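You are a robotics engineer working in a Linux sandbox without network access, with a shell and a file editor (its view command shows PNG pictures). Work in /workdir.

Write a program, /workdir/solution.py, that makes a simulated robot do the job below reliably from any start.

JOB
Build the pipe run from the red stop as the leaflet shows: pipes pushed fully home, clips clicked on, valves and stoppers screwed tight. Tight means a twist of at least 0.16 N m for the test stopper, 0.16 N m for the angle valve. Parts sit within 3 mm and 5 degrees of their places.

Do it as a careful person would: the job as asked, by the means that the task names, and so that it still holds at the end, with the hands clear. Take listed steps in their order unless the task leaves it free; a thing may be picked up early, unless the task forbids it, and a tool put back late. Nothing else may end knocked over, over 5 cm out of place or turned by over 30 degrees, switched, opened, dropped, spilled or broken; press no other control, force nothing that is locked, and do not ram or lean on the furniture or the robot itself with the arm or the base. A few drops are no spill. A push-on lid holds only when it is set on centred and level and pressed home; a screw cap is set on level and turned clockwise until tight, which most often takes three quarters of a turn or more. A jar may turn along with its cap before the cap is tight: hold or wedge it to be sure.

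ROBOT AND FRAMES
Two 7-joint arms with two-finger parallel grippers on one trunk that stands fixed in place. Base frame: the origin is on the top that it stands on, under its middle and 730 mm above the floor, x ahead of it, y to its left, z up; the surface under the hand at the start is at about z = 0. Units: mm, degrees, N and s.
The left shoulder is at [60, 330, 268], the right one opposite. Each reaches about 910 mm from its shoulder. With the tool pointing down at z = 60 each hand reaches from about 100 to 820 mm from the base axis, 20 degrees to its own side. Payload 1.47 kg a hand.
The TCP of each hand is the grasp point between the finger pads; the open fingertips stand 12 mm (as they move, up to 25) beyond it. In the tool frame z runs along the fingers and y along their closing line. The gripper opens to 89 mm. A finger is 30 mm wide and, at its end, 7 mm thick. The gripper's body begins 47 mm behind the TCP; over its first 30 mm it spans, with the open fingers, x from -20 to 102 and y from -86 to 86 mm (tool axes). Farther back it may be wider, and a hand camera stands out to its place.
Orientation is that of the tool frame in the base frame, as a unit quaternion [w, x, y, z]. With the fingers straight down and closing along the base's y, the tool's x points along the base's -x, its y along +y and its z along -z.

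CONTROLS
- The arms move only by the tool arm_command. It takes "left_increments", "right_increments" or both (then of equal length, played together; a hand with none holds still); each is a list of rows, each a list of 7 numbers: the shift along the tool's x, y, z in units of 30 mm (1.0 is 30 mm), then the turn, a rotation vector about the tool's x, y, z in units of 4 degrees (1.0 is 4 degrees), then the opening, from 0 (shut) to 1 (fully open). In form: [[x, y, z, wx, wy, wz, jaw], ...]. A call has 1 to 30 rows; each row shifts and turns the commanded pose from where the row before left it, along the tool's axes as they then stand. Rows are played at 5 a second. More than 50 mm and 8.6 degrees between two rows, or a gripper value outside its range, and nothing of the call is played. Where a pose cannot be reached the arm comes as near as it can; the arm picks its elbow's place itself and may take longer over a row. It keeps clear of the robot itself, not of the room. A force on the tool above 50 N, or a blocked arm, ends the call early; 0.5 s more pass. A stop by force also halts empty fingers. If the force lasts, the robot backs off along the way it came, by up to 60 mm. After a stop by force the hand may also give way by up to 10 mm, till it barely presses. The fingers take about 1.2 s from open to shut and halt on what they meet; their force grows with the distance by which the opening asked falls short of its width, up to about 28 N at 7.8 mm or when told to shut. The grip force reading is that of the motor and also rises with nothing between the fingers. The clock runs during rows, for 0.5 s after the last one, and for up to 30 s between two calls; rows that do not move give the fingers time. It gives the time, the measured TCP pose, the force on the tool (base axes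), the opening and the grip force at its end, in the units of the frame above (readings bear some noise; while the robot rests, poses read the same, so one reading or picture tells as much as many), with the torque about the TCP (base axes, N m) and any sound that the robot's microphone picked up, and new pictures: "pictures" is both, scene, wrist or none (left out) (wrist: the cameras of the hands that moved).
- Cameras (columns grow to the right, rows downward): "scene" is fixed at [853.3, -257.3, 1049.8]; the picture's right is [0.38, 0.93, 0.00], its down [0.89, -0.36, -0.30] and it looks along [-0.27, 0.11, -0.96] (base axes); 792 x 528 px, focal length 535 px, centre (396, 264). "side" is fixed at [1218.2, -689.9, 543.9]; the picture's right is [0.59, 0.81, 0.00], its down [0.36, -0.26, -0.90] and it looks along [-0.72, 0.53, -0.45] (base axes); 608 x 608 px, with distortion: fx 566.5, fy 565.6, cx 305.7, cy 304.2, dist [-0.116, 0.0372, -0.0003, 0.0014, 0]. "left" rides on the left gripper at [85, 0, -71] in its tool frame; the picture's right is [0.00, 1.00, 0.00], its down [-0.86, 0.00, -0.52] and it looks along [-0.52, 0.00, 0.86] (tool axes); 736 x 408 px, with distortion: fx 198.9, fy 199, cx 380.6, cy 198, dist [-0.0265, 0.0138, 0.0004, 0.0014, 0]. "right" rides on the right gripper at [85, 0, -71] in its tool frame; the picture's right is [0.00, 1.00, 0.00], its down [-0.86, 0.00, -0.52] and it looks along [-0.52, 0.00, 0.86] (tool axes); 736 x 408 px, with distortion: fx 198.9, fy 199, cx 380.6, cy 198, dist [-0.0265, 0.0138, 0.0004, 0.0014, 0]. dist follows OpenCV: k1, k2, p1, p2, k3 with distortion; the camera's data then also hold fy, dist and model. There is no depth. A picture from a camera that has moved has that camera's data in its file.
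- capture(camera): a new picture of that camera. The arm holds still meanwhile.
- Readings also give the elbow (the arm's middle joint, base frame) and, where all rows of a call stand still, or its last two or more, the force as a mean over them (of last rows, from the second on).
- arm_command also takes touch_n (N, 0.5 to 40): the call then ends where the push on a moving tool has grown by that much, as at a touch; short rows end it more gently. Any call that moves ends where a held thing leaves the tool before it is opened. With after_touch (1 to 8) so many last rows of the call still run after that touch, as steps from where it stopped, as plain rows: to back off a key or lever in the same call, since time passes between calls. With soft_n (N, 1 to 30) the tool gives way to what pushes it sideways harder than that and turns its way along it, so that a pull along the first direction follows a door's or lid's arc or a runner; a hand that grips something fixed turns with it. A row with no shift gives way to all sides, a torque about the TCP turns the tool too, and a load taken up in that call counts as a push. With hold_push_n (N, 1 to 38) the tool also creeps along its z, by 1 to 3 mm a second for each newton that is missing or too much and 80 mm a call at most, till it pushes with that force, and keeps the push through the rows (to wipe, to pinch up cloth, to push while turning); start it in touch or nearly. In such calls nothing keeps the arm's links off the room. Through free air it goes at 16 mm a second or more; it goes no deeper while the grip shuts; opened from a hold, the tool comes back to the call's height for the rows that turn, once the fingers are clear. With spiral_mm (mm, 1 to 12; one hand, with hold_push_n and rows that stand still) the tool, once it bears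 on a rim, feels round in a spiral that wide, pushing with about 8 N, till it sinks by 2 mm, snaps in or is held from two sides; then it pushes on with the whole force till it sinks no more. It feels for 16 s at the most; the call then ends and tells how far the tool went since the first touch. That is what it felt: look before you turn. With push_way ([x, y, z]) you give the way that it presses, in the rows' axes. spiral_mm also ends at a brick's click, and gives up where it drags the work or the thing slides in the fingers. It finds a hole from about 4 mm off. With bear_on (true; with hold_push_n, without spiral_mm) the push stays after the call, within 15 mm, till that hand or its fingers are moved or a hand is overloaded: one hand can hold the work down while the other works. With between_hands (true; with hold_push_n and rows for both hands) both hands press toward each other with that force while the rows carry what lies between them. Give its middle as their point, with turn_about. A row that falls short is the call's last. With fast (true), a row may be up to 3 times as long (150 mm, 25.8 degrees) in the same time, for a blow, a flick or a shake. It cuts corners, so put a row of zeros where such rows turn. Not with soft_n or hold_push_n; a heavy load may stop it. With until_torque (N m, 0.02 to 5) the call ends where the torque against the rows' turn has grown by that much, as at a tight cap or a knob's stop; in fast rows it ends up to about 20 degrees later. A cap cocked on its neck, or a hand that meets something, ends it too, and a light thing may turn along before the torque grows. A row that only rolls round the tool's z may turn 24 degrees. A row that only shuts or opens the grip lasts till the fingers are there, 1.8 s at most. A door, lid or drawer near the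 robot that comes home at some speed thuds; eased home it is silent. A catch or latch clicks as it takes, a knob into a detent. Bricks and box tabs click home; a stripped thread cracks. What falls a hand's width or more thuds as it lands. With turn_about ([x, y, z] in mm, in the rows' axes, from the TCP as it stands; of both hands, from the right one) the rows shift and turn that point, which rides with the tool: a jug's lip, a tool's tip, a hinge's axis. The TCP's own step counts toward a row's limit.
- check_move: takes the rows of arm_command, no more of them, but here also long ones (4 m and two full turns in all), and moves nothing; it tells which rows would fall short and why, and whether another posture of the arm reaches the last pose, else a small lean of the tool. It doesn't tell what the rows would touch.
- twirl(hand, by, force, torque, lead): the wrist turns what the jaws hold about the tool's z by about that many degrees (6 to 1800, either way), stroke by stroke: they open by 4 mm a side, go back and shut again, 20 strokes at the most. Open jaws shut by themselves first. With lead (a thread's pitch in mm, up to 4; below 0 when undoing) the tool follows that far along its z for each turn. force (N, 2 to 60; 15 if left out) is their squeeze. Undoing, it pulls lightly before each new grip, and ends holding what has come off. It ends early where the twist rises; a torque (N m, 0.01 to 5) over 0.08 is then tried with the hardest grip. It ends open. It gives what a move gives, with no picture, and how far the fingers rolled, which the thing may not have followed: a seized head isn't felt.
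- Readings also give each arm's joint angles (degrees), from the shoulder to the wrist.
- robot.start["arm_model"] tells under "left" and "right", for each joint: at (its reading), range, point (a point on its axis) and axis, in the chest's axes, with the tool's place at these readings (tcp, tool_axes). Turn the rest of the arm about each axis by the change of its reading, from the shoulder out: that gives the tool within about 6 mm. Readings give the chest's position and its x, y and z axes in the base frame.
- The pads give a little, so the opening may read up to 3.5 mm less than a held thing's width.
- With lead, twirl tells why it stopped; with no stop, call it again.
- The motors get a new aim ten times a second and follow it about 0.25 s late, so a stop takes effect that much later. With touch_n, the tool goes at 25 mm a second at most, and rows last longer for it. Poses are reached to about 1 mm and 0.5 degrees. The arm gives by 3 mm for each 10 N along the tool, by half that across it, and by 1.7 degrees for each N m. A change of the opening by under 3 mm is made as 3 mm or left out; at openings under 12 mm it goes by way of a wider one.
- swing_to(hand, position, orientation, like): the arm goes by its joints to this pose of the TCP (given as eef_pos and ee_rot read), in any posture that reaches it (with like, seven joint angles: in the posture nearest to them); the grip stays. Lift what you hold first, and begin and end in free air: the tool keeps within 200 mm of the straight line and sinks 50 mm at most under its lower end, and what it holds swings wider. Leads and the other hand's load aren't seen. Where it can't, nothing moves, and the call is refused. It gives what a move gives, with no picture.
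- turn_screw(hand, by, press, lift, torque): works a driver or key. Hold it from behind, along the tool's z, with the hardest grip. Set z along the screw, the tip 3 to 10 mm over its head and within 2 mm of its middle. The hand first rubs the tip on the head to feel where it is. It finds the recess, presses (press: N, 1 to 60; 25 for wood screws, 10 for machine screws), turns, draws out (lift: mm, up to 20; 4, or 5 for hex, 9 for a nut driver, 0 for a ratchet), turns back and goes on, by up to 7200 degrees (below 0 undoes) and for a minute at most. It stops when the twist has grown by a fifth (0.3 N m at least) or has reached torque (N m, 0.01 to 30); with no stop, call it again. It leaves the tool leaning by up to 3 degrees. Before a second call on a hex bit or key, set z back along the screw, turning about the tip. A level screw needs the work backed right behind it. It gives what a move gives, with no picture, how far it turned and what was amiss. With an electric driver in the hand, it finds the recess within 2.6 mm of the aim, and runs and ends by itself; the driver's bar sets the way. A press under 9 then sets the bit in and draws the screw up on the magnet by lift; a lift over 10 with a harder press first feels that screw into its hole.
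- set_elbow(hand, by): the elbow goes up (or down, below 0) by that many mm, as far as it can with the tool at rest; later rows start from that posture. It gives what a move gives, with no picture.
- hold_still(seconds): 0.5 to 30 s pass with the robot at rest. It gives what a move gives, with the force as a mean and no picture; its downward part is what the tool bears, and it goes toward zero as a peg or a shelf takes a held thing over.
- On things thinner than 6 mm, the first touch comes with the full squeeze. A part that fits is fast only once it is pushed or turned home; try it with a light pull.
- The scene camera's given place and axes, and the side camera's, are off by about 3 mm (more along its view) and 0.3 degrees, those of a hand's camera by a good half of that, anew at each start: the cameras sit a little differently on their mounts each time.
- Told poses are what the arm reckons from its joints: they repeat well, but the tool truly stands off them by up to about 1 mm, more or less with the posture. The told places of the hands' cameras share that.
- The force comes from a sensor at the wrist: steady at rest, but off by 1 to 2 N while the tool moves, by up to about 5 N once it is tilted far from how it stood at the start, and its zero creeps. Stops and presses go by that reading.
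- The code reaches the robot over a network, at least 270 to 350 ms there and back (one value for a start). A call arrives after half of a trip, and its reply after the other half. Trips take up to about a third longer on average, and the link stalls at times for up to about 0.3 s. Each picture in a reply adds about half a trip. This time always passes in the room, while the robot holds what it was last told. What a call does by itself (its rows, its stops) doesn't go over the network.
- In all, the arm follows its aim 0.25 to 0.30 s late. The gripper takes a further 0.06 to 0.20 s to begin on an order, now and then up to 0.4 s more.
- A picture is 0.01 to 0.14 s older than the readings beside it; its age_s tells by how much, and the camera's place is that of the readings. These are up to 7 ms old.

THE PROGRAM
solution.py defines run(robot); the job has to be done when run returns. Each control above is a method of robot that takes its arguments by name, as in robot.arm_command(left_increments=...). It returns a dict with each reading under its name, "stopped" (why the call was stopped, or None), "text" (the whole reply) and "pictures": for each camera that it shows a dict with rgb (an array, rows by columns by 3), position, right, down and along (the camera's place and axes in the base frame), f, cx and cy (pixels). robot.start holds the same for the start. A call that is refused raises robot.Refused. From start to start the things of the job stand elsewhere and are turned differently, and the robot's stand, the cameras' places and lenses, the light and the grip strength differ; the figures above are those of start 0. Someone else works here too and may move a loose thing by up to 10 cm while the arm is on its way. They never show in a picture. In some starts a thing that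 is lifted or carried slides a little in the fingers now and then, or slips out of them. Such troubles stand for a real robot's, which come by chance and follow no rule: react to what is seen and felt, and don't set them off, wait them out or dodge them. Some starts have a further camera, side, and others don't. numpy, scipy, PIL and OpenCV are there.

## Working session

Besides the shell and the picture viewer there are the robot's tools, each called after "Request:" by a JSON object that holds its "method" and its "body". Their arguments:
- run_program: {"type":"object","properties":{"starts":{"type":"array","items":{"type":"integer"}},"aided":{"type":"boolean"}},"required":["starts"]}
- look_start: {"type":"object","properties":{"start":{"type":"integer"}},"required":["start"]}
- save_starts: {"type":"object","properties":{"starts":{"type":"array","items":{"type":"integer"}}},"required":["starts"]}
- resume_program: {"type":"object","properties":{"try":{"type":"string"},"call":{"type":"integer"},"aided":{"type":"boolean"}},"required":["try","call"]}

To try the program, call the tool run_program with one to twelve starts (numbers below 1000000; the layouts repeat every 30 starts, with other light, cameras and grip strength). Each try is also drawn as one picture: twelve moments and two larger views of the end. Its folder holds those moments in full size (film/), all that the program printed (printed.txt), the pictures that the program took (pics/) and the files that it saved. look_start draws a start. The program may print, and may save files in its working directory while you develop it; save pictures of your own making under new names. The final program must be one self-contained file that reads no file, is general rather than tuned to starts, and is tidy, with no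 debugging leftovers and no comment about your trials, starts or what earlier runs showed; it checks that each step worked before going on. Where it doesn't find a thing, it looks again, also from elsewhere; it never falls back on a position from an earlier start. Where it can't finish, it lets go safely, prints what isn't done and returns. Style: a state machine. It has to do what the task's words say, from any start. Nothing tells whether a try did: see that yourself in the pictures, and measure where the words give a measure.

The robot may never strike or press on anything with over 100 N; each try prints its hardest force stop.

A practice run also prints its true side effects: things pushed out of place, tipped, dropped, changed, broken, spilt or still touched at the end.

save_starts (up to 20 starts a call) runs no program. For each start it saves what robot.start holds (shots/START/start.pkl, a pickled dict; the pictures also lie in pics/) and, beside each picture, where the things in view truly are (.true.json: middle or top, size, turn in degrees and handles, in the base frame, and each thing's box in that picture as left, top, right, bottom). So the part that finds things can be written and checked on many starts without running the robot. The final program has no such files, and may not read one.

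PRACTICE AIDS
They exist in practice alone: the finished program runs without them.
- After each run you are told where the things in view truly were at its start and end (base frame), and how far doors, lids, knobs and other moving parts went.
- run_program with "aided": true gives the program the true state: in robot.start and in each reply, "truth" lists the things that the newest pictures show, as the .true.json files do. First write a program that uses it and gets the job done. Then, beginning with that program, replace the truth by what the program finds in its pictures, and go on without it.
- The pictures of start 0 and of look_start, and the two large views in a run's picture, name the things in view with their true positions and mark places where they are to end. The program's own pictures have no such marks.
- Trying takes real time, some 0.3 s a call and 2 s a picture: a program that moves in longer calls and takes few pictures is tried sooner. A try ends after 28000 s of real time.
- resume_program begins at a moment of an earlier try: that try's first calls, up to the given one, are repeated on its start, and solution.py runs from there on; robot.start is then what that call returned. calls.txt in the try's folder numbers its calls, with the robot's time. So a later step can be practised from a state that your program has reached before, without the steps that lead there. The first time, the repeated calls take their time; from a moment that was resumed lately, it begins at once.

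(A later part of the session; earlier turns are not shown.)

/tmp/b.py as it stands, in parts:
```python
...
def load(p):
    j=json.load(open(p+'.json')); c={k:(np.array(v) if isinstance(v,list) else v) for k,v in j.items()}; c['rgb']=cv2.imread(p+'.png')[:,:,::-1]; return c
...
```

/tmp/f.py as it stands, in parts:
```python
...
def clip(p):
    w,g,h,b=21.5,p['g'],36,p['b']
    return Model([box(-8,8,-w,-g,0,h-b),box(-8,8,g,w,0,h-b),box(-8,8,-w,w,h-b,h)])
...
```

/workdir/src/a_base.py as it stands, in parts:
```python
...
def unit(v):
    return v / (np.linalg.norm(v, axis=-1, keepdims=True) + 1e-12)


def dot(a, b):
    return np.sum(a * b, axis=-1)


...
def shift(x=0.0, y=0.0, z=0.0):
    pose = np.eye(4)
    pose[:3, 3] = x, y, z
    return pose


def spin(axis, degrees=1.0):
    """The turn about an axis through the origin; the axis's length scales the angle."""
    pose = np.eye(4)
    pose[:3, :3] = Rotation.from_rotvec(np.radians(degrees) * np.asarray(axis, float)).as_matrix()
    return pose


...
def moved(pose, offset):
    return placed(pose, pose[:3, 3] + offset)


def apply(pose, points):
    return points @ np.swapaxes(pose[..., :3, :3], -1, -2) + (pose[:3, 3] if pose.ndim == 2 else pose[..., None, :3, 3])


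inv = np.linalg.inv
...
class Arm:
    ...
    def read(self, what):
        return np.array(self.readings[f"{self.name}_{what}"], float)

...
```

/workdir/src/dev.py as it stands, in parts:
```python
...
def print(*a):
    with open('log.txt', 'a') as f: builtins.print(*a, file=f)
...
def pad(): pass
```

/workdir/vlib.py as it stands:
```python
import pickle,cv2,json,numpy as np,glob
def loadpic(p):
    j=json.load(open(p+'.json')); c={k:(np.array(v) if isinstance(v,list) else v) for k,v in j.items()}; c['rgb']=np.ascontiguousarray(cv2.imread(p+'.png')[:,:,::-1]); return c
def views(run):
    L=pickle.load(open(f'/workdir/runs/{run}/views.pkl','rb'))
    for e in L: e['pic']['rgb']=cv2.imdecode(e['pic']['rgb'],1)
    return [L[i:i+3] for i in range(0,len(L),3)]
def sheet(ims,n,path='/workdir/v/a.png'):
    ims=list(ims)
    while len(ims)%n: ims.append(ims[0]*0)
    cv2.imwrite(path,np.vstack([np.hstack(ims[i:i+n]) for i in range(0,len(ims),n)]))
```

View /workdir/v/a.png

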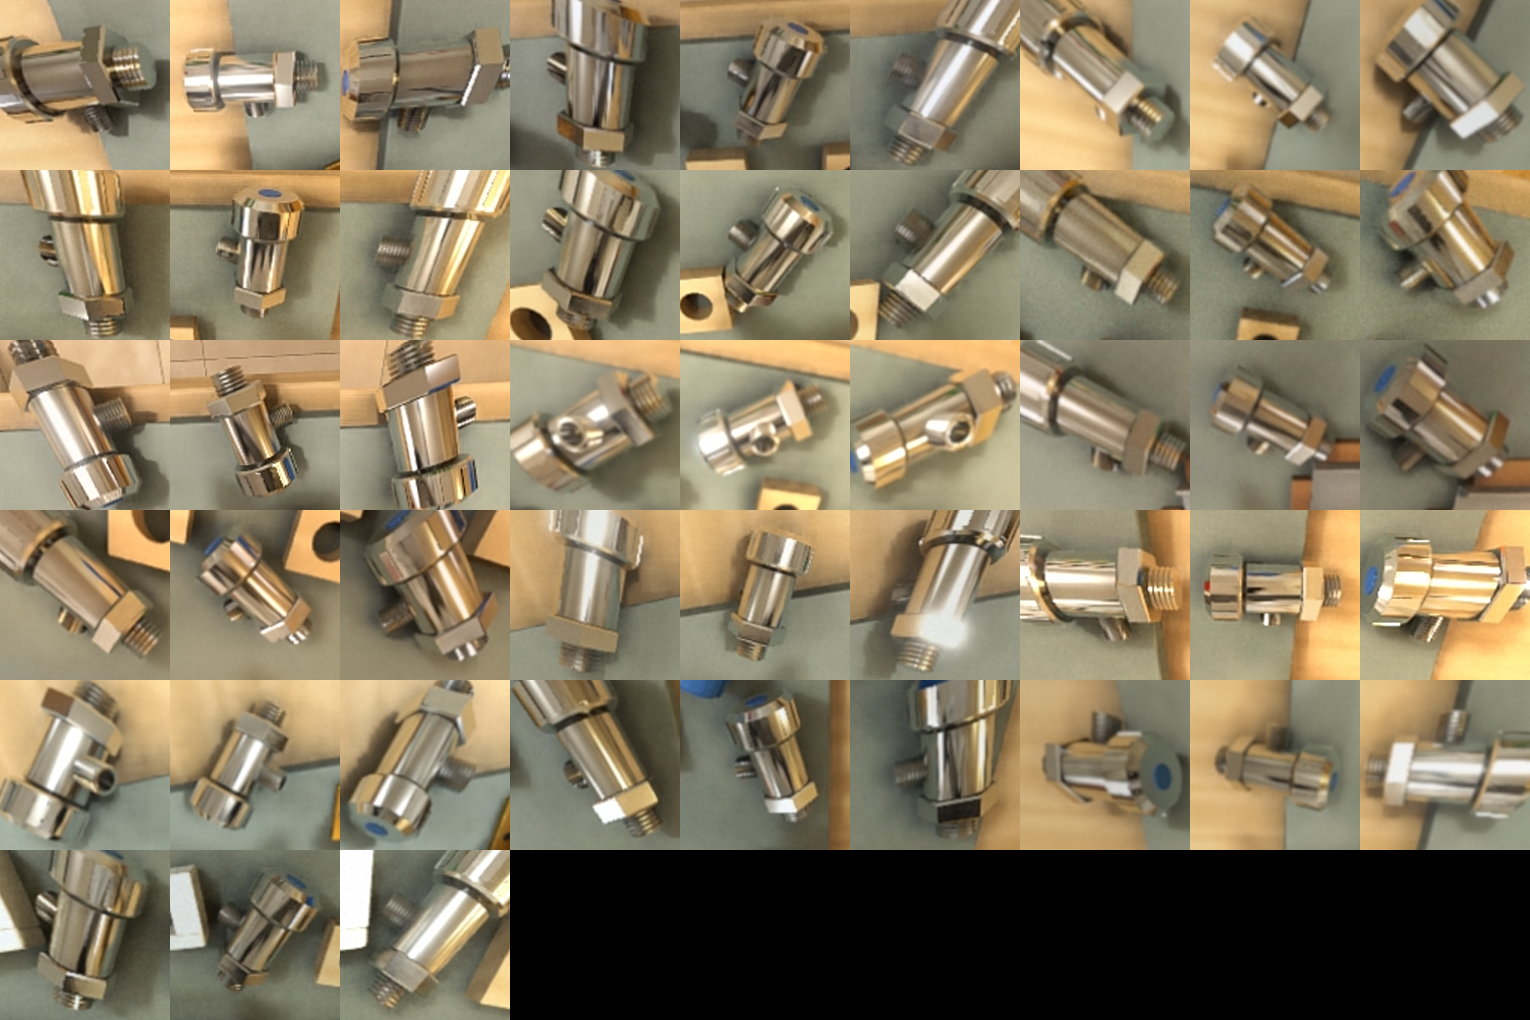

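```bash
cd /workdir && python - <<'EOF'
import pickle,numpy as np,cv2
from scipy.spatial.transform import Rotation as R
from vlib import *
ims=[]
for s in range(30):
    S=pickle.load(open(f'shots/{s}/start.pkl','rb')); o=''
    for h in('left','right'):
        c=S['pictures'][h]; M=R.from_quat(np.roll(S[h+'_ee_rot'],-1)).as_matrix()
        o+='%s %s f%.0f %s c %.0f %.0f | '%(np.round(M.T@(np.array(c['position'])-S[h+'_eef_pos']),1),np.round(M.T@c['along'],2),c['f'],c['rgb'].shape[:2],c['cx'],c['cy'])
    c=S['pictures']['scene']
    print(s,o,np.round(c['position']),round(c['f']),c['rgb'].shape[:2],'dist' in c)
    if s<12: ims.append(cv2.resize(S['pictures']['left']['rgb'][:,:,::-1],(460,255),interpolation=cv2.INTER_AREA))
sheet(ims,3)
EOF
```

```text
0 [ 85.6   0.1 -71.2] [-0.52 -0.    0.86] f199 (408, 736) c 381 198 | [ 85.9  -0.2 -71. ] [-0.52 -0.    0.86] f199 (408, 736) c 381 198 |  [ 853. -257. 1050.] 535 (528, 792) False
1 [ 85.1   0.5 -71.1] [-0.52 -0.    0.86] f199 (408, 736) c 381 198 | [ 85.4   1.  -71.3] [-0.52 -0.    0.86] f199 (408, 736) c 381 198 |  [ 799.   61. 1039.] 649 (528, 792) False
2 [ 85.2  -0.4 -70.8] [-0.52  0.    0.86] f199 (408, 736) c 381 198 | [ 85.9  -0.7 -71. ] [-0.52  0.    0.86] f199 (408, 736) c 381 198 |  [ 761. -163. 1115.] 725 (528, 792) False
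3 [ 84.7   0.5 -71. ] [-0.52  0.    0.86] f199 (408, 736) c 381 198 | [ 85.    0.8 -70.9] [-0.52  0.    0.86] f199 (408, 736) c 381 198 |  [ 632.   35. 1057.] 567 (528, 792) False
4 [ 85.1   0.3 -70.8] [-0.52 -0.    0.86] f199 (408, 736) c 381 198 | [ 85.1   0.8 -70.8] [-0.52 -0.    0.86] f199 (408, 736) c 381 198 |  [ 897. -101. 1427.] 725 (528, 792) False
5 [ 84.9  -0.5 -70.9] [-0.52  0.    0.86] f199 (408, 736) c 381 198 | [ 84.1  -0.4 -70.7] [-0.52  0.    0.86] f199 (408, 736) c 381 198 |  [1020. -213. 1374.] 725 (528, 792) False
6 [ 85.2  -0.4 -70.9] [-0.52 -0.    0.86] f199 (408, 736) c 381 198 | [ 85.2  -0.9 -70.8] [-0.52 -0.    0.86] f199 (408, 736) c 381 198 |  [ 970.  -53. 1065.] 568 (528, 792) False
7 [ 85.6  -0.3 -71. ] [-0.52 -0.    0.86] f199 (408, 736) c 381 198 | [ 85.   -0.6 -70.8] [-0.52 -0.    0.86] f199 (408, 736) c 381 198 |  [ 864.  -94. 1041.] 604 (528, 792) False
8 [ 84.5  -0.4 -71.1] [-0.52 -0.    0.86] f199 (408, 736) c 381 198 | [ 84.2  -0.1 -71.6] [-0.52 -0.    0.86] f199 (408, 736) c 381 198 |  [ 652.   81. 1101.] 473 (528, 792) False
9 [ 84.8  -0.6 -71.1] [-0.52  0.    0.86] f199 (408, 736) c 381 198 | [ 84.2  -0.6 -70.8] [-0.52 -0.    0.86] f199 (408, 736) c 381 198 |  [ 732.  163. 1053.] 462 (528, 792) False
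10 [ 85.5  -0.5 -71.1] [-0.52  0.    0.86] f199 (408, 736) c 381 198 | [ 85.1  -0.7 -71. ] [-0.52  0.    0.86] f199 (408, 736) c 381 198 |  [ 826. -258. 1018.] 610 (528, 792) False
11 [ 85.1   0.2 -70.8] [-0.52  0.    0.86] f199 (408, 736) c 381 198 | [ 86.4   0.2 -70.2] [-0.52  0.    0.86] f199 (408, 736) c 381 198 |  [ 839.  -82. 1100.] 570 (528, 792) False
12 [ 84.6  -0.2 -71.2] [-0.52 -0.    0.86] f199 (408, 736) c 381 198 | [ 84.4  -0.1 -71.1] [-0.52  0.    0.85] f199 (408, 736) c 381 198 |  [ 808.   -8. 1062.] 697 (528, 792) False
13 [ 84.7   0.4 -71.1] [-0.52 -0.    0.86] f199 (408, 736) c 381 198 | [ 84.7   0.9 -71.1] [-0.52 -0.    0.86] f199 (408, 736) c 381 198 |  [ 924.  196. 1041.] 595 (528, 792) False
14 [ 85.    0.6 -71.5] [-0.52  0.    0.86] f199 (408, 736) c 381 198 | [ 85.5   0.9 -71. ] [-0.52  0.    0.86] f199 (408, 736) c 381 198 |  [ 865.  118. 1049.] 530 (528, 792) False
15 [ 85.3   0.6 -71.2] [-0.52 -0.    0.85] f199 (408, 736) c 381 198 | [ 85.4   1.2 -71.3] [-0.52 -0.    0.86] f199 (408, 736) c 381 198 |  [1077. -112. 1334.] 725 (528, 792) False
16 [ 84.5   0.7 -71.2] [-0.52 -0.    0.86] f199 (408, 736) c 381 198 | [ 84.9   0.9 -71.4] [-0.52 -0.    0.86] f199 (408, 736) c 381 198 |  [ 921. -191. 1390.] 725 (528, 792) False
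17 [ 85.2  -0.5 -70.7] [-0.52  0.    0.86] f199 (408, 736) c 381 198 | [ 84.9  -0.6 -71.2] [-0.52 -0.    0.86] f199 (408, 736) c 381 198 |  [ 605.   80. 1452.] 695 (528, 792) False
18 [ 85.7  -0.5 -71.2] [-0.52 -0.    0.86] f199 (408, 736) c 381 198 | [ 85.7  -0.9 -70.9] [-0.52 -0.    0.86] f199 (408, 736) c 381 198 |  [ 917.  136. 1050.] 616 (528, 792) False
19 [ 85.1  -0.7 -71.3] [-0.52  0.    0.86] f199 (408, 736) c 381 198 | [ 84.6  -0.5 -71. ] [-0.52  0.    0.86] f199 (408, 736) c 381 198 |  [ 805.   91. 1092.] 718 (528, 792) False
20 [ 85.1   0.4 -71.1] [-0.52  0.    0.86] f199 (408, 736) c 381 198 | [ 85.2   0.7 -71. ] [-0.52 -0.    0.86] f199 (408, 736) c 381 198 |  [ 740.  -21. 1422.] 725 (528, 792) False
21 [ 84.7  -0.4 -70.9] [-0.52 -0.    0.86] f199 (408, 736) c 381 198 | [ 84.5  -0.4 -70.8] [-0.52 -0.    0.86] f199 (408, 736) c 381 198 |  [ 870.  -88. 1391.] 725 (528, 792) False
22 [ 85.2   0.5 -70.8] [-0.52 -0.    0.86] f199 (408, 736) c 381 198 | [ 85.6   0.7 -71.1] [-0.52 -0.    0.86] f199 (408, 736) c 381 198 |  [ 891.  -79. 1074.] 725 (528, 792) False
23 [ 84.7  -0.1 -71.4] [-0.52  0.    0.86] f199 (408, 736) c 381 198 | [ 84.6   0.9 -71.1] [-0.52 -0.    0.86] f199 (408, 736) c 381 198 |  [ 758.  395. 1073.] 456 (528, 792) False
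24 [ 85.7  -0.6 -71.1] [-0.52  0.    0.86] f199 (408, 736) c 381 198 | [ 85.4  -1.2 -70.8] [-0.52 -0.    0.86] f199 (408, 736) c 381 198 |  [ 781.   72. 1094.] 510 (528, 792) False
25 [ 85.6   0.1 -71.2] [-0.52  0.    0.86] f199 (408, 736) c 381 198 | [ 85.8  -0.5 -71.3] [-0.52  0.    0.86] f199 (408, 736) c 381 198 |  [ 890.   35. 1050.] 500 (528, 792) False
26 [ 85.4   0.5 -71.1] [-0.52 -0.    0.86] f199 (408, 736) c 381 198 | [ 86.1   0.6 -71.2] [-0.52 -0.    0.86] f199 (408, 736) c 381 198 |  [ 782.  142. 1102.] 685 (528, 792) False
27 [ 85.6   0.3 -71.1] [-0.52 -0.    0.86] f199 (408, 736) c 381 198 | [ 85.7   0.  -70.7] [-0.52 -0.    0.86] f199 (408, 736) c 381 198 |  [1036. -113. 1370.] 725 (528, 792) False
28 [ 84.6   0.5 -71. ] [-0.52 -0.    0.85] f199 (408, 736) c 381 198 | [ 84.8   0.8 -71.5] [-0.52 -0.    0.86] f199 (408, 736) c 381 198 |  [ 883.  -22. 1109.] 624 (528, 792) False
29 [ 85.3  -0.3 -70.8] [-0.52  0.    0.85] f199 (408, 736) c 381 198 | [ 85.   -0.9 -71. ] [-0.52  0.    0.86] f199 (408, 736) c 381 198 |  [ 895. -168. 1065.] 710 (528, 792) False
```

View /workdir/v/a.png

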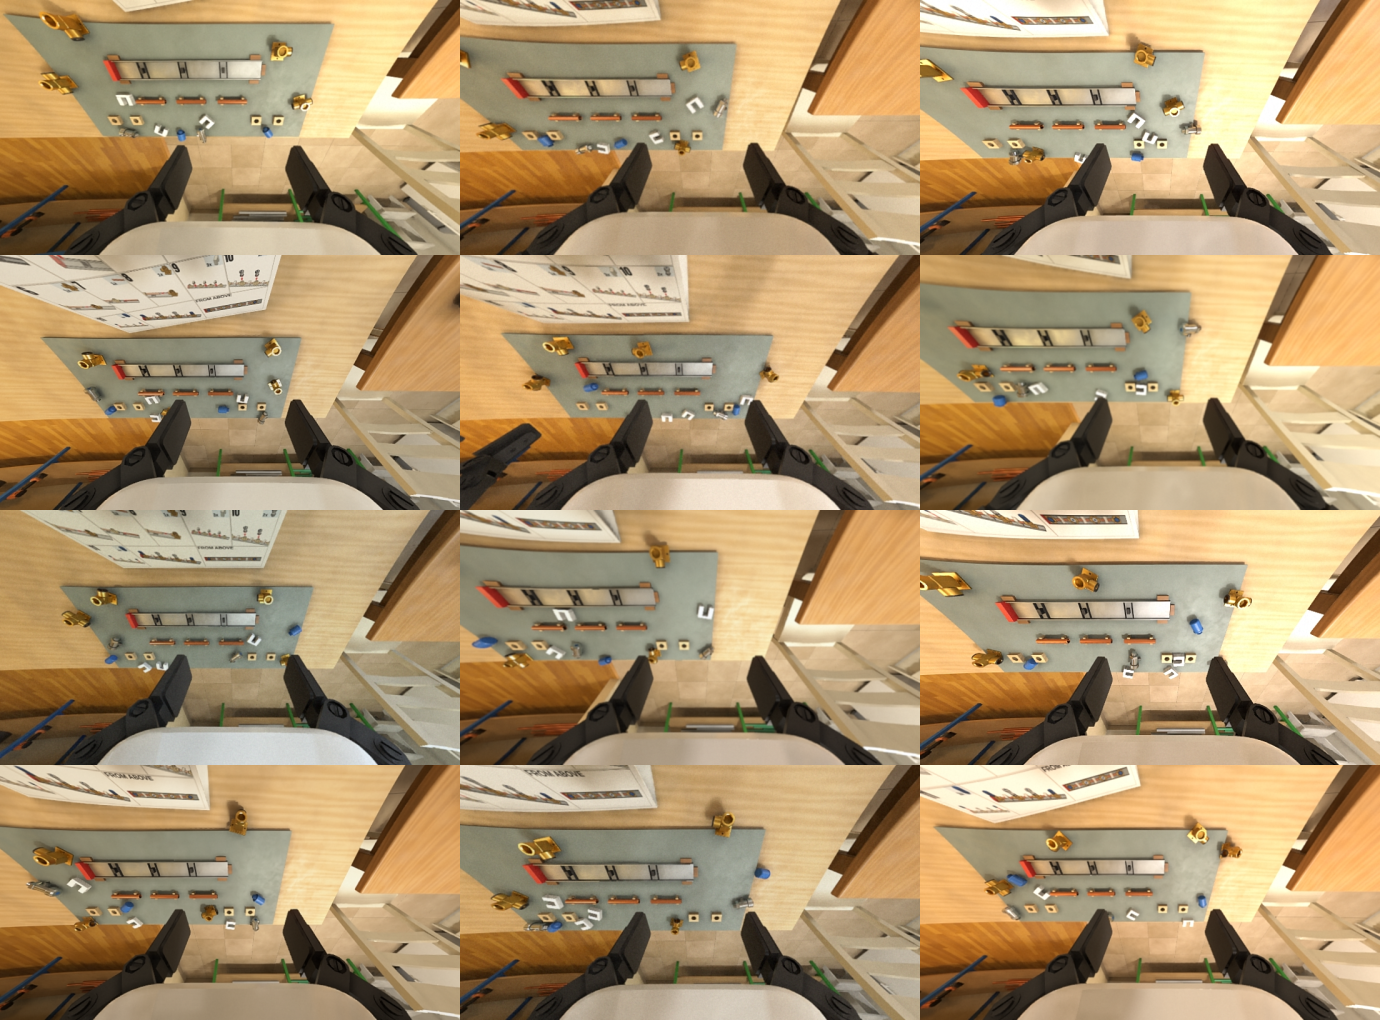

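```bash
cd /workdir && cat > src/b_shapes.py <<'EOF'


# ------------------------------------------------------------------- shapes

class Shape:
    """A body made of convex prisms, each an outline drawn out along the z of a pose."""

    def __init__(self, *prisms):
        self.prisms = prisms
        edges, planes = zip(*(self.describe(*prism) for prism in prisms))
        self.points, self.tangents, self.face, self.other_face, self.sharp, self.length = map(np.concatenate, zip(*edges))
        self.normals, self.offsets = map(np.concatenate, zip(*planes))
        self.first = np.cumsum([0] + [len(offsets) for _, offsets in planes[:-1]])
        self.middle = (self.points.min(0) + self.points.max(0)) / 2

    @staticmethod
    def describe(outline, low, high, pose):
        """Points along a prism's edges, with the faces that meet there, and its planes."""
        count, turn = len(outline), pose[:3, :3].T
        bottom, top = (apply(pose, np.c_[outline, np.full(count, z)]) for z in (low, high))
        up = np.tile(turn[2], (count, 1))
        sides = unit(np.cross(np.roll(bottom, -1, 0) - bottom, up))
        starts = np.vstack([bottom, top, bottom])
        ways = np.vstack([np.roll(bottom, -1, 0), np.roll(top, -1, 0), top]) - starts
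        lengths = np.linalg.norm(ways, axis=1)
        pieces = np.ceil(lengths / 2).astype(int)
        edge = np.repeat(np.arange(3 * count), pieces)
        share = np.concatenate([(np.arange(n) + 0.5) / n for n in pieces])
        edges = (starts[edge] + ways[edge] * share[:, None], unit(ways)[edge], np.tile(sides, (3, 1))[edge],
                 np.vstack([-up, up, np.roll(sides, 1, 0)])[edge], (edge < 2 * count) | (count < 9),
                 (lengths / pieces)[edge])
        normals = np.vstack([sides, -up[0], up[0]])
        return edges, (normals, dot(normals, np.vstack([bottom, bottom[0], top[0]])))

    def at(self, pose):
        """The prisms, carried to a pose."""
        return [(outline, low, high, pose @ own) for outline, low, high, own in self.prisms]

    def exit(self, points, ways):
        """How far along each ray it last leaves the body; minus infinity where it misses."""
        slope = (ways @ self.normals.T).astype(np.float32) + np.float32(1e-7)
        reach = (self.offsets - 0.1 - points @ self.normals.T).astype(np.float32) / slope
        enters = np.maximum.reduceat(np.where(slope < 0, reach, -np.inf), self.first, axis=1)
        leaves = np.minimum.reduceat(np.where(slope > 0, reach, np.inf), self.first, axis=1)
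        return np.where(leaves > enters, leaves, -np.inf).max(1)

    def edges(self, pose, eye):
        """The outline and creases that show from the eye: points, tangents and the lengths they stand for."""
        ways = apply(inv(pose), eye) - self.points
        front, other_front = dot(self.face, ways) > 0, dot(self.other_face, ways) > 0
        shown = np.flatnonzero((front ^ other_front) | (front & self.sharp))
        shown = shown[self.exit(self.points[shown], unit(ways[shown])) < 0]
        return apply(pose, self.points[shown]), self.tangents[shown] @ pose[:3, :3].T, self.length[shown]


def box(xs, ys, zs):
    (x0, x1), (y0, y1) = sorted(xs), sorted(ys)
    return np.array([(x0, y0), (x1, y0), (x1, y1), (x0, y1)], float), min(zs), max(zs), np.eye(4)


def rod(radius, low, high, pose=np.eye(4), sides=24):
    angles = np.arange(sides) * 2 * np.pi / sides
    return radius * np.c_[np.cos(angles), np.sin(angles)], low, high, pose


def bore(radius, mouth, pose=np.eye(4)):
    """The rim of a hole in a face."""
    return rod(radius, mouth - 1, mouth + 0.02, pose)


def both(half):
    return -half, half
EOF
cat > src/d_vision.py <<'EOF'


# ------------------------------------------------------------------- vision

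def sample(image, pixels):
    """The image's values at sub-pixel places; zero outside."""
    pixels = np.float32(pixels - 0.5)
    values = cv2.remap(image, pixels.reshape(len(pixels), -1, 2), None, cv2.INTER_LINEAR)
    return values.reshape(*pixels.shape[:-1], *image.shape[2:])


class Picture:
    """A camera's picture, with the direction and strength of the edges in it."""

    def __init__(self, data):
        self.rgb, self.eye = data["rgb"], np.array(data["position"], float)
        self.axes = np.array([data["right"], data["down"], data["along"]], float)
        self.focal = np.array([data["f"], data.get("fy", data["f"])])
        self.centre, self.lens = np.array([data["cx"], data["cy"]]), data.get("dist", np.zeros(5))
        smooth = cv2.GaussianBlur(np.float32(self.rgb), (0, 0), 0.7)
        gx, gy = (cv2.Scharr(smooth, -1, *order, scale=1 / 32) for order in ((1, 0), (0, 1)))
        self.grain = np.dstack([dot(gx, gx) - dot(gy, gy), 2 * dot(gx, gy), dot(gx, gx) + dot(gy, gy)])
        self.faint = 6 * np.median(self.grain[..., 2]) + 6
        self.clear = np.ones(self.rgb.shape[:2], np.float32)

    def project(self, points):
        seen = (points - self.eye) @ self.axes.T
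        x, y = np.moveaxis(np.clip(seen[..., :2] / np.maximum(seen[..., 2:], 1), -2.5, 2.5), -1, 0)
        k1, k2, p1, p2, k3 = self.lens
        r = x * x + y * y
        scale = 1 + r * (k1 + r * (k2 + r * k3)) + 2 * (p1 * y + p2 * x)
        return self.centre + self.focal * np.stack([x * scale + p2 * r, y * scale + p1 * r], -1)

    def cover(self, prisms):
        """Leaves out what these prisms hide."""
        for outline, low, high, pose in prisms:
            corners = np.vstack([np.c_[outline, np.full(len(outline), z)] for z in (low, high)])
            hull = cv2.convexHull(np.int32(self.project(apply(pose, corners))))
            cv2.fillConvexPoly(self.clear, hull, 0)
            cv2.polylines(self.clear, [hull], True, 0, 5)

    def expect(self, shape, pose):
        """Where a shape's edges should show: points, pixels, doubled directions, and weights in pixels."""
        points, tangents, lengths = shape.edges(pose, self.eye)
        pixels = self.project(points)
        du, dv = (self.project(points + 0.1 * tangents) - pixels).T * 10
        size = np.hypot(du, dv) + 1e-6
        directions = np.c_[dv * dv - du * du, -2 * du * dv] / size[:, None] ** 2
        return points, tangents, pixels, directions, lengths * size * sample(self.clear, pixels)

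    def match(self, shape, pose, reach):
        """Looks across each expected edge for a real one within about reach pixels.

        Returns the points, the directions across, the distances in mm, how well each fits (0 to 1), and the weights.
        """
        points, tangents, pixels, directions, weights = self.expect(shape, pose)
        across = unit(np.cross(tangents, points - self.eye))
        stride = self.project(points + across) - pixels
        per_mm = np.linalg.norm(stride, axis=1) + 1e-6
        steps = np.arange(-np.ceil(2.5 * reach) - 1, np.ceil(2.5 * reach) + 2)
        grain = sample(self.grain, pixels[:, None] + steps[:, None] * (stride / per_mm[:, None])[:, None])
        energy = np.maximum(dot(grain[..., :2], directions[:, None]), 0)
        before, here, after = np.sqrt(energy[:, :-2]), np.sqrt(energy[:, 1:-1]), np.sqrt(energy[:, 2:])
        peak = (here > before) & (here >= after)
        offsets = steps[1:-1] + peak * (after - before) / np.maximum(4 * here - 2 * before - 2 * after, 1e-6)
        energy, total = energy[:, 1:-1], grain[:, 1:-1, 2] + 1e-6
        fits = peak * (energy / total) ** 3 * energy / (energy + self.faint) * np.exp(-(offsets / reach) ** 2 / 2)
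        best = np.arange(len(points)), np.argmax(fits * here ** 0.25, axis=1)
        return points, across, offsets[best] / per_mm, fits[best], weights


FREE = (20, 20, 20, 30, 30, 30)


def refine(shape, pose, pictures, slack=FREE, about=None, reaches=(3, 2, 2, 1.4, 1, 1, 0.8, 0.8)):
    """Draws a shape's pose onto the edges in the pictures.

    slack says how far it is likely to be off along and round the axes of the frame about, or of the shape.
    """
    about = pose @ shift(*shape.middle) if about is None else about
    own, slack, change = inv(about) @ pose, np.array(slack, float), np.zeros(6)
    for reach in reaches:
        matches = [picture.match(shape, pose, reach) for picture in pictures]
        points, across, distances, fits, weights = map(np.concatenate, zip(*matches))
        levers = np.radians(np.cross(points - about[:3, 3], across))
        rows = np.c_[across @ about[:3, :3], levers @ about[:3, :3]] * slack
        weighted = rows.T * fits * weights / 4
        step = np.linalg.solve(weighted @ rows + np.eye(6), weighted @ distances - change)
        change += step
        about = about @ shift(*(step * slack)[:3]) @ spin((step * slack)[3:])
        pose = about @ own
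    return pose


def support(shape, pose, pictures):
    """The share of a shape's edges that the pictures bear out, and the evidence in its favour in pixels."""
    fits, weights = map(np.concatenate, zip(*(picture.match(shape, pose, 0.8)[3:] for picture in pictures)))
    return fits @ weights / (weights.sum() + 30), (fits - 0.3) @ weights


def search(shape, poses, pictures, count):
    """Slides each of the poses about and returns the few that lie best on the pictures' edges."""
    half = 12
    offsets = np.mgrid[-14:15:2, -14:15:2, -6:7:2].reshape(3, -1).T
    middle = np.mean([apply(pose, shape.middle) for pose in poses], axis=0)
    scores = np.zeros((len(poses), len(offsets))) - 0.5 * offsets[:, 2] ** 2
    for picture in pictures:
        field = picture.grain[..., :2] * (picture.clear / (picture.grain[..., 2] + picture.faint))[..., None]
        field = np.pad(cv2.resize(field, None, fx=0.5, fy=0.5, interpolation=cv2.INTER_AREA), [[half], [half], [0]])
        windows = np.lib.stride_tricks.sliding_window_view(field, (2 * half + 1,) * 2, axis=(0, 1))
        slides = (picture.project(middle + offsets) - picture.project(middle)) / 2 + half + 0.5
        for score, pose in zip(scores, poses):
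            _, _, pixels, directions, weights = picture.expect(shape, pose)
            u, v = np.clip(np.int32(pixels / 2), 0, np.array(windows.shape[1::-1]) - 1).T
            votes = np.tensordot(np.float32(directions * weights[:, None]), windows[v, u], 2)
            score += sample(votes, slides) - 0.2 * weights.sum()
    return [moved(poses[k], offsets[scores[k].argmax()]) for k in np.argsort(-scores.max(1))[:count]]
EOF
cat > dv.py <<'EOF'
import sys,os
def build(*mods):
    g={}
    exec(''.join(open(f'/workdir/src/{m}.py').read() for m in mods),g); return g
globals().update(build('a_base','b_shapes','d_vision'))
from vlib import *
def draw(p,items,ctr=None,sc=4,half=50,dots=True):
    if ctr is None: ctr=apply(items[0][1],items[0][0].middle)
    m=p.project(np.array(ctr,float))
    A=np.array([[sc,0,sc*(half-m[0]+.5)-.5],[0,sc,sc*(half-m[1]+.5)-.5]])
    im=cv2.warpAffine(p.rgb[:,:,::-1],A,(int(2*half*sc),int(2*half*sc)),flags=cv2.INTER_CUBIC)
    for shape,pose in items if dots else []:
        P,_,d,f,w=p.match(shape,pose,0.8)
        for q,ff,ww in zip((p.project(P)-m+half)*sc-.5,f,w):
            if ww>0.05 and np.abs(q).max()<3000: cv2.circle(im,(int(q[0]*16),int(q[1]*16)),int(10+sc*2),(0,255,0) if ff>.3 else (255,0,255),-1,cv2.LINE_AA,4)
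    return im
EOF
cat > /tmp/b.py <<'EOF'
import sys; sys.path.insert(0,'/workdir')
from dv import *
ims=[]
for s in (0,1,3,4):
    S=pickle.load(open(f'shots/{s}/start.pkl','rb')); c=S['pictures']['left']
    ims.append(cv2.resize((255*(c['rgb'][200:400,200:560,::-1]/255.)**.5).astype(np.uint8),None,fx=2,fy=2,interpolation=cv2.INTER_CUBIC))
sheet(ims,2)
EOF
python /tmp/b.py
```

```text
(no output)
```

View /workdir/v/a.png

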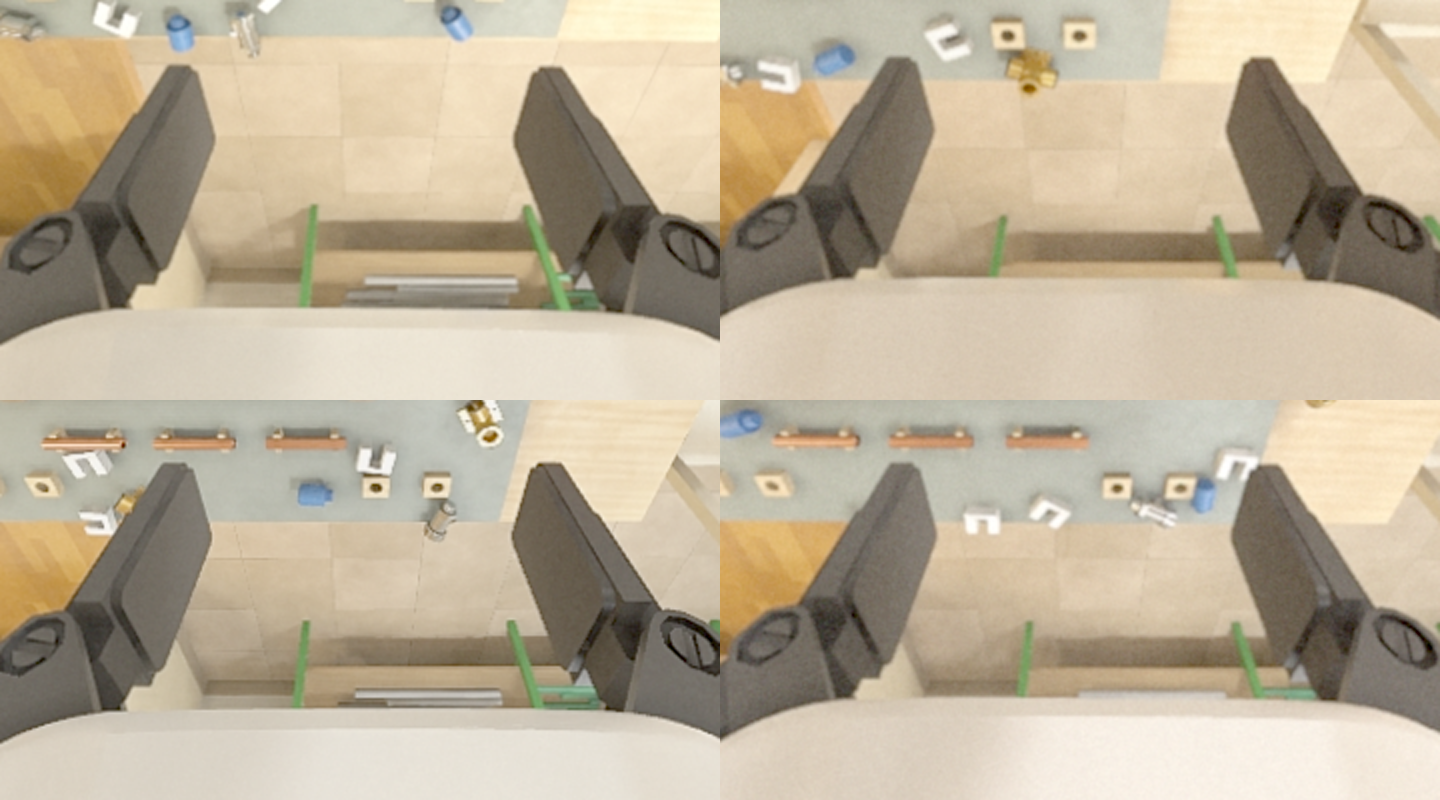

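```bash
cd /workdir && cat > /tmp/b.py <<'EOF'
import sys; sys.path.insert(0,'/workdir')
from dv import *
for run in ('027_start2','028_start24','018_start9'):
    V=[e for g in views(run) for e in g]
    for h in('left','right'):
        o=np.array([apply(inv(e['pose']),np.array(e['pic']['position'])) for e in V if e['hand']==h])
        a=np.array([e['pose'][:3,:3].T@e['pic']['along'] for e in V if e['hand']==h])
        print(run,h,o.mean(0).round(2),o.std(0).round(2),a.mean(0).round(4),a.std(0).round(4))
    print(o[:8].round(1))
EOF
python /tmp/b.py
```

```text
027_start2 left [ 84.85   0.44 -71.15] [0.32 0.3  0.18] [-5.173e-01 -6.000e-04  8.558e-01] [0.0007 0.0011 0.0004]
027_start2 right [ 84.81   0.71 -71.01] [0.66 0.23 0.16] [-5.174e-01 -7.000e-04  8.558e-01] [0.0008 0.0007 0.0005]
[[ 85.7   0.2 -71.1]
 [ 85.7   0.8 -71. ]
 [ 86.    0.6 -71.3]
 [ 85.8   0.6 -71. ]
 [ 85.7   0.8 -70.9]
 [ 85.9   0.9 -70.9]
 [ 84.5   0.7 -71.2]
 [ 84.3   1.1 -71. ]]
028_start24 left [ 84.72   0.31 -71.16] [0.23 0.4  0.27] [-0.5174 -0.0012  0.8558] [0.0007 0.0005 0.0004]
028_start24 right [ 84.37   0.58 -71.07] [0.23 0.34 0.23] [-0.5169 -0.0012  0.856 ] [0.0009 0.0007 0.0006]
[[ 84.5   0.9 -71.3]
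 [ 84.5   1.1 -70.9]
 [ 84.8   1.  -70.8]
 [ 84.5   0.9 -71.2]
 [ 84.5   0.7 -71.4]
 [ 84.7   0.7 -70.9]
 [ 84.3   0.  -71.2]
 [ 84.2  -0.  -70.9]]
018_start9 left [ 85.15   0.1  -71.27] [0.48 0.4  0.19] [-5.173e-01 -6.000e-04  8.558e-01] [0.0009 0.0012 0.0005]
018_start9 right [ 85.13   0.12 -71.1 ] [0.8  0.7  0.18] [-5.171e-01 -4.000e-04  8.559e-01] [0.0008 0.0009 0.0005]
[[ 85.4  -0.6 -70.9]
 [ 85.9   0.6 -71.3]
 [ 84.1   0.4 -71.3]
 [ 84.1   0.3 -71.1]
 [ 85.5   1.  -71. ]
 [ 85.6  -1.  -70.9]
 [ 85.6  -0.9 -71.2]
 [ 85.6   0.7 -71.1]]
```

```bash
cd /workdir && cat > /tmp/fing.py <<'EOF'
import sys; sys.path.insert(0,'/workdir')
from dv import *
from scipy.optimize import minimize
al=unit(np.array([-.5173,0,.8558])); dn=np.cross(al,Y)
def toolpic(c):
    c=dict(c,position=[85,0,-71],right=Y,down=dn,along=al); return Picture(c)
pics=[]
for s in range(30):
    S=pickle.load(open(f'shots/{s}/start.pkl','rb'))
    for h in('left','right'): pics.append(toolpic(S['pictures'][h]))
def model(q):
    g=44.45; w0,w1,t,tip,g=q
    return Shape(*[box((w0,w1),(s*g,s*(g+t)),(tip-24,tip)) for s in(-1,1)])
q=np.array([-15,15,7,12.4,44.45])
M=model(q)
off=[refine(M,np.eye(4),[p],(3,3,3,0,0,0),np.eye(4),(4,3,2,1.4,1,1,.8,.8)) for p in pics]
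o=np.array([x[:3,3] for x in off]); print(o.mean(0),o.std(0)); print(np.round([support(M,x,[p])[0] for x,p in zip(off,pics)],2))
ims=[]
for k in (0,2,6):
    pics[k].rgb=(255*(pics[k].rgb/255.)**.5).astype(np.uint8)
    for s in(-1,1): ims.append(draw(pics[k],[(M,off[k])],[0,s*48,-2],sc=6,half=40))
sheet(ims[::2]+ims[1::2],3)
EOF
python /tmp/fing.py
```

```text
[ 0.71153782  0.03878022 -2.27452331] [1.27257411 0.98305964 1.82384359]
[0.35 0.34 0.35 0.34 0.36 0.33 0.33 0.32 0.33 0.32 0.34 0.34 0.33 0.35
 0.35 0.32 0.33 0.32 0.35 0.34 0.34 0.31 0.34 0.33 0.34 0.33 0.3  0.33
 0.33 0.34 0.34 0.33 0.32 0.32 0.34 0.33 0.35 0.34 0.35 0.35 0.33 0.32
 0.35 0.36 0.34 0.34 0.27 0.34 0.35 0.33 0.35 0.32 0.34 0.33 0.34 0.33
 0.34 0.33 0.34 0.23]
```

View /workdir/v/a.png

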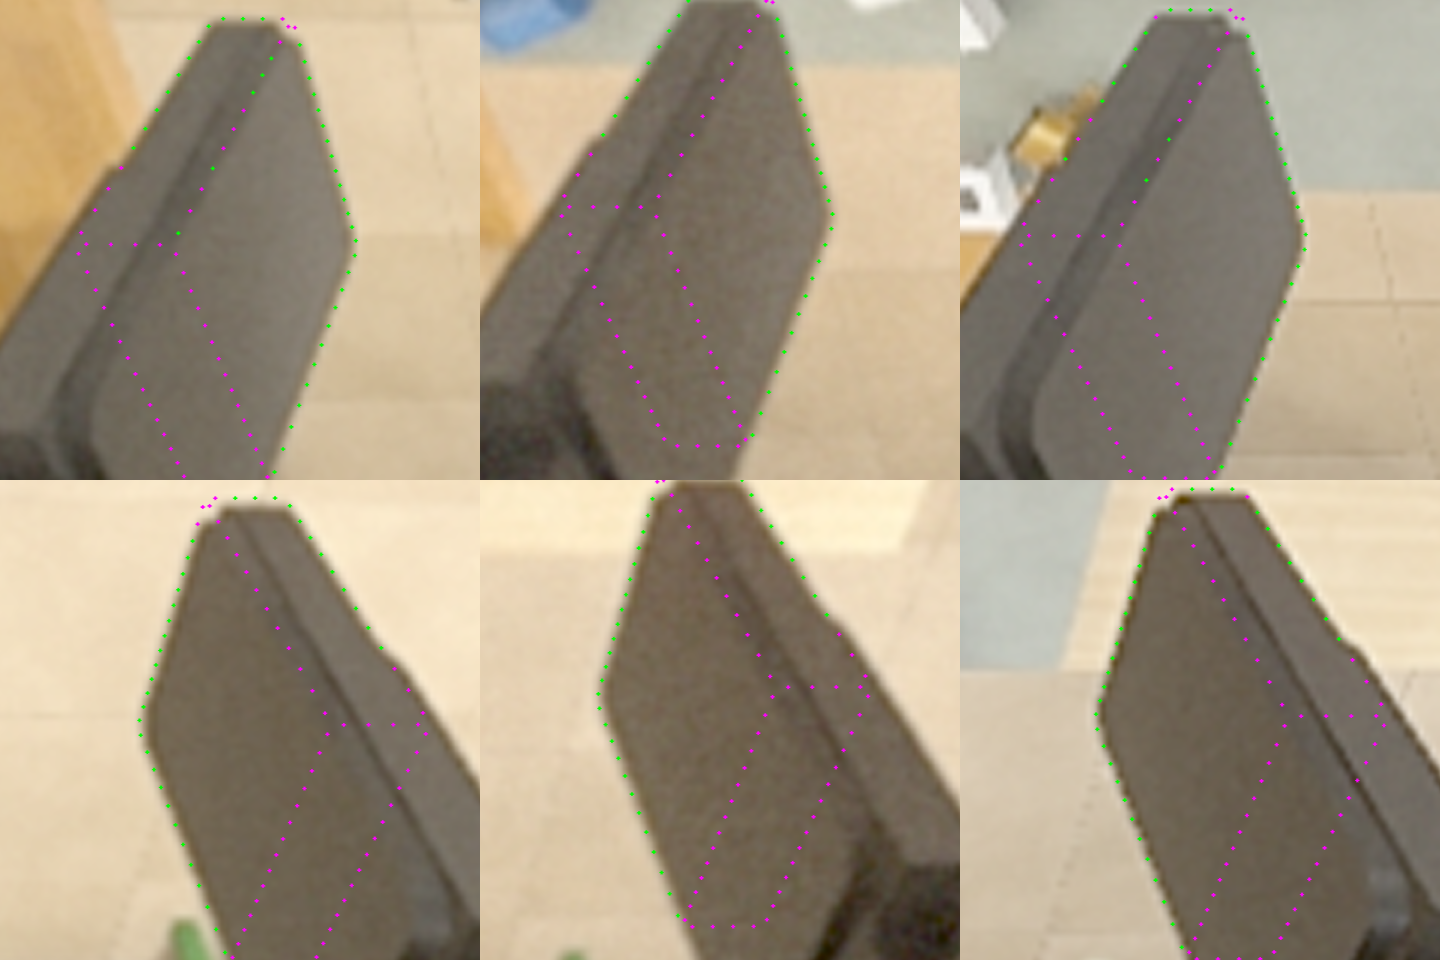

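```bash
cd /workdir && cat >> dv.py <<'EOF'
from scipy.spatial import cKDTree
def fitdims(fn,q,samples,slack,iters=6,zero_mean=None,prior=2.0,reaches=(2,1.4,1,1,.8,.8),about=None):
    """samples: list of [pose, pictures]; q dict of dims"""
    names=list(q); q=dict(q); slack=np.array(slack,float)
    for it in range(iters):
        M=fn(**q); tree=cKDTree(M.points); D=[]
        for n in names:
            for eps in (1e-4,-1e-4):
                M2=fn(**{**q,n:q[n]+eps})
                if len(M2.points)==len(M.points): break
            D.append((M2.points-M.points)/eps if len(M2.points)==len(M.points) else 0*M.points)
        D=np.array(D); H=np.eye(len(names))/prior**2; b=np.zeros(len(names)); back=[]
        for s in samples:
            pose,pics=s[:2]
            P,A,d,f,w=map(np.concatenate,zip(*[p.match(M,pose,reaches[min(it,len(reaches)-1)]) for p in pics]))
            i=tree.query(apply(inv(pose),P))[1]; Al=A@pose[:3,:3]
            Jq=np.einsum('knj,nj->nk',D[:,i],Al); Jp=np.c_[Al,np.radians(np.cross(M.points[i]-M.middle,Al))]*slack; W=f*w/4
            Hp=inv((Jp.T*W)@Jp+np.eye(6)); C=(Jq.T*W)@Jp; bp=(Jp.T*W)@d
            H+=(Jq.T*W)@Jq-C@Hp@C.T; b+=(Jq.T*W)@d-C@Hp@bp; back.append((Hp,C,bp))
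        if zero_mean is not None:
            m=np.mean([s[0][:3,3]+(slack*(Hp@bp))[:3] for s,(Hp,C,bp) in zip(samples,back)],0); G=np.mean([-(slack[:,None]*(Hp@C.T))[:3] for Hp,C,bp in back],0)
            H+=zero_mean*G.T@G; b+=-zero_mean*G.T@m
        dq=np.linalg.solve(H,b)
        for n,x in zip(names,dq): q[n]+=x
        for s,(Hp,C,bp) in zip(samples,back):
            st=slack*(Hp@(bp-C.T@dq)); s[0]=s[0]@shift(*M.middle)@shift(*st[:3])@spin(st[3:])@shift(*-M.middle)
    M=fn(**q); sd=np.sqrt(np.diag(inv(H)))
    print({n:(round(float(q[n]),2)) for n in names},'sd',sd.round(2),'support %.3f'%np.mean([support(M,*s[:2])[0] for s in samples]))
    return q
EOF
cat > /tmp/fing.py <<'EOF'
import sys; sys.path.insert(0,'/workdir')
from dv import *
al=unit(np.array([-.5173,0,.8558])); dn=np.cross(al,Y)
def toolpic(c):
    c=dict(c,position=[85,0,-71],right=Y,down=dn,along=al); return Picture(c)
pics=[]
for s in range(30):
    S=pickle.load(open(f'shots/{s}/start.pkl','rb'))
    for h in('left','right'): pics.append(toolpic(S['pictures'][h]))
def model(wp,w,g,t,tip,ptip):
    return Shape(*[b for s in(-1,1) for b in (box(both(wp),(s*g,s*(g+2)),(-26,ptip)),box(both(w),(s*(g+2),s*t),(-8,tip)))])
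q=dict(wp=14.5,w=15,g=44.45,t=51.4,tip=11.5,ptip=10.3)
M=model(**q)
S=[[refine(M,np.eye(4),[p],(3,3,3,0,0,0),np.eye(4),(4,3,2,1.4,1,1,.8,.8)),[p]] for p in pics]
q=fitdims(model,q,S,(3,3,3,0,0,0),zero_mean=1e4,reaches=(.8,)); M=model(**q)
o=np.array([x[0][:3,3] for x in S]); print(o.mean(0),o.std(0))
ims=[]
for k in (0,2,6):
    pics[k].rgb=(255*(pics[k].rgb/255.)**.5).astype(np.uint8)
    for s in(-1,1): ims.append(draw(pics[k],[(M,S[k][0])],[0,s*48,-8],sc=4,half=55))
sheet(ims[::2]+ims[1::2],3)
# repeatability over a tour
for run in ('027_start2','028_start24','028_start5'):
    V=[e for g in views(run) for e in g]
    for h in('left','right'):
        o=np.array([refine(M,np.eye(4),[toolpic(e['pic'])],(3,3,3,0,0,0),np.eye(4),(4,3,2,1.4,1,1,.8,.8))[:3,3] for e in V if e['hand']==h])
        print(run,h,o.mean(0).round(2),o.std(0).round(2),'start',S[2*int(run.split('t')[-1])+(h=='right')][0][:3,3].round(2))
EOF
python /tmp/fing.py
```

```text
{'wp': 15.58, 'w': 15.55, 'g': 45.12, 't': 51.73, 'tip': 9.36, 'ptip': 11.05} sd [0.04 0.1  0.01 0.09 0.16 0.06] support 0.398
[-0.00933171  0.07425753 -0.01781487] [1.17943744 1.04721366 1.75205342]
027_start2 left [ 0.36 -0.69  0.56] [0.1  0.02 0.06] start [ 0.41 -0.66  0.59]
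027_start2 right [-0.13 -0.28 -0.62] [0.21 0.02 0.29] start [-0.02 -0.28 -0.86]
028_start24 left [ 1.36 -0.2   0.59] [0.4  0.29 0.55] start [-0.43 -1.46  3.26]
028_start24 right [-0.54 -0.13 -1.  ] [0.05 0.03 0.08] start [-0.5  -0.1  -1.16]
028_start5 left [-0.   -0.29  2.26] [0.08 0.03 0.07] start [ 0.07 -0.25  2.18]
028_start5 right [ 1.5  -0.77 -0.65] [0.06 0.02 0.14] start [ 1.64 -0.77 -0.81]
```

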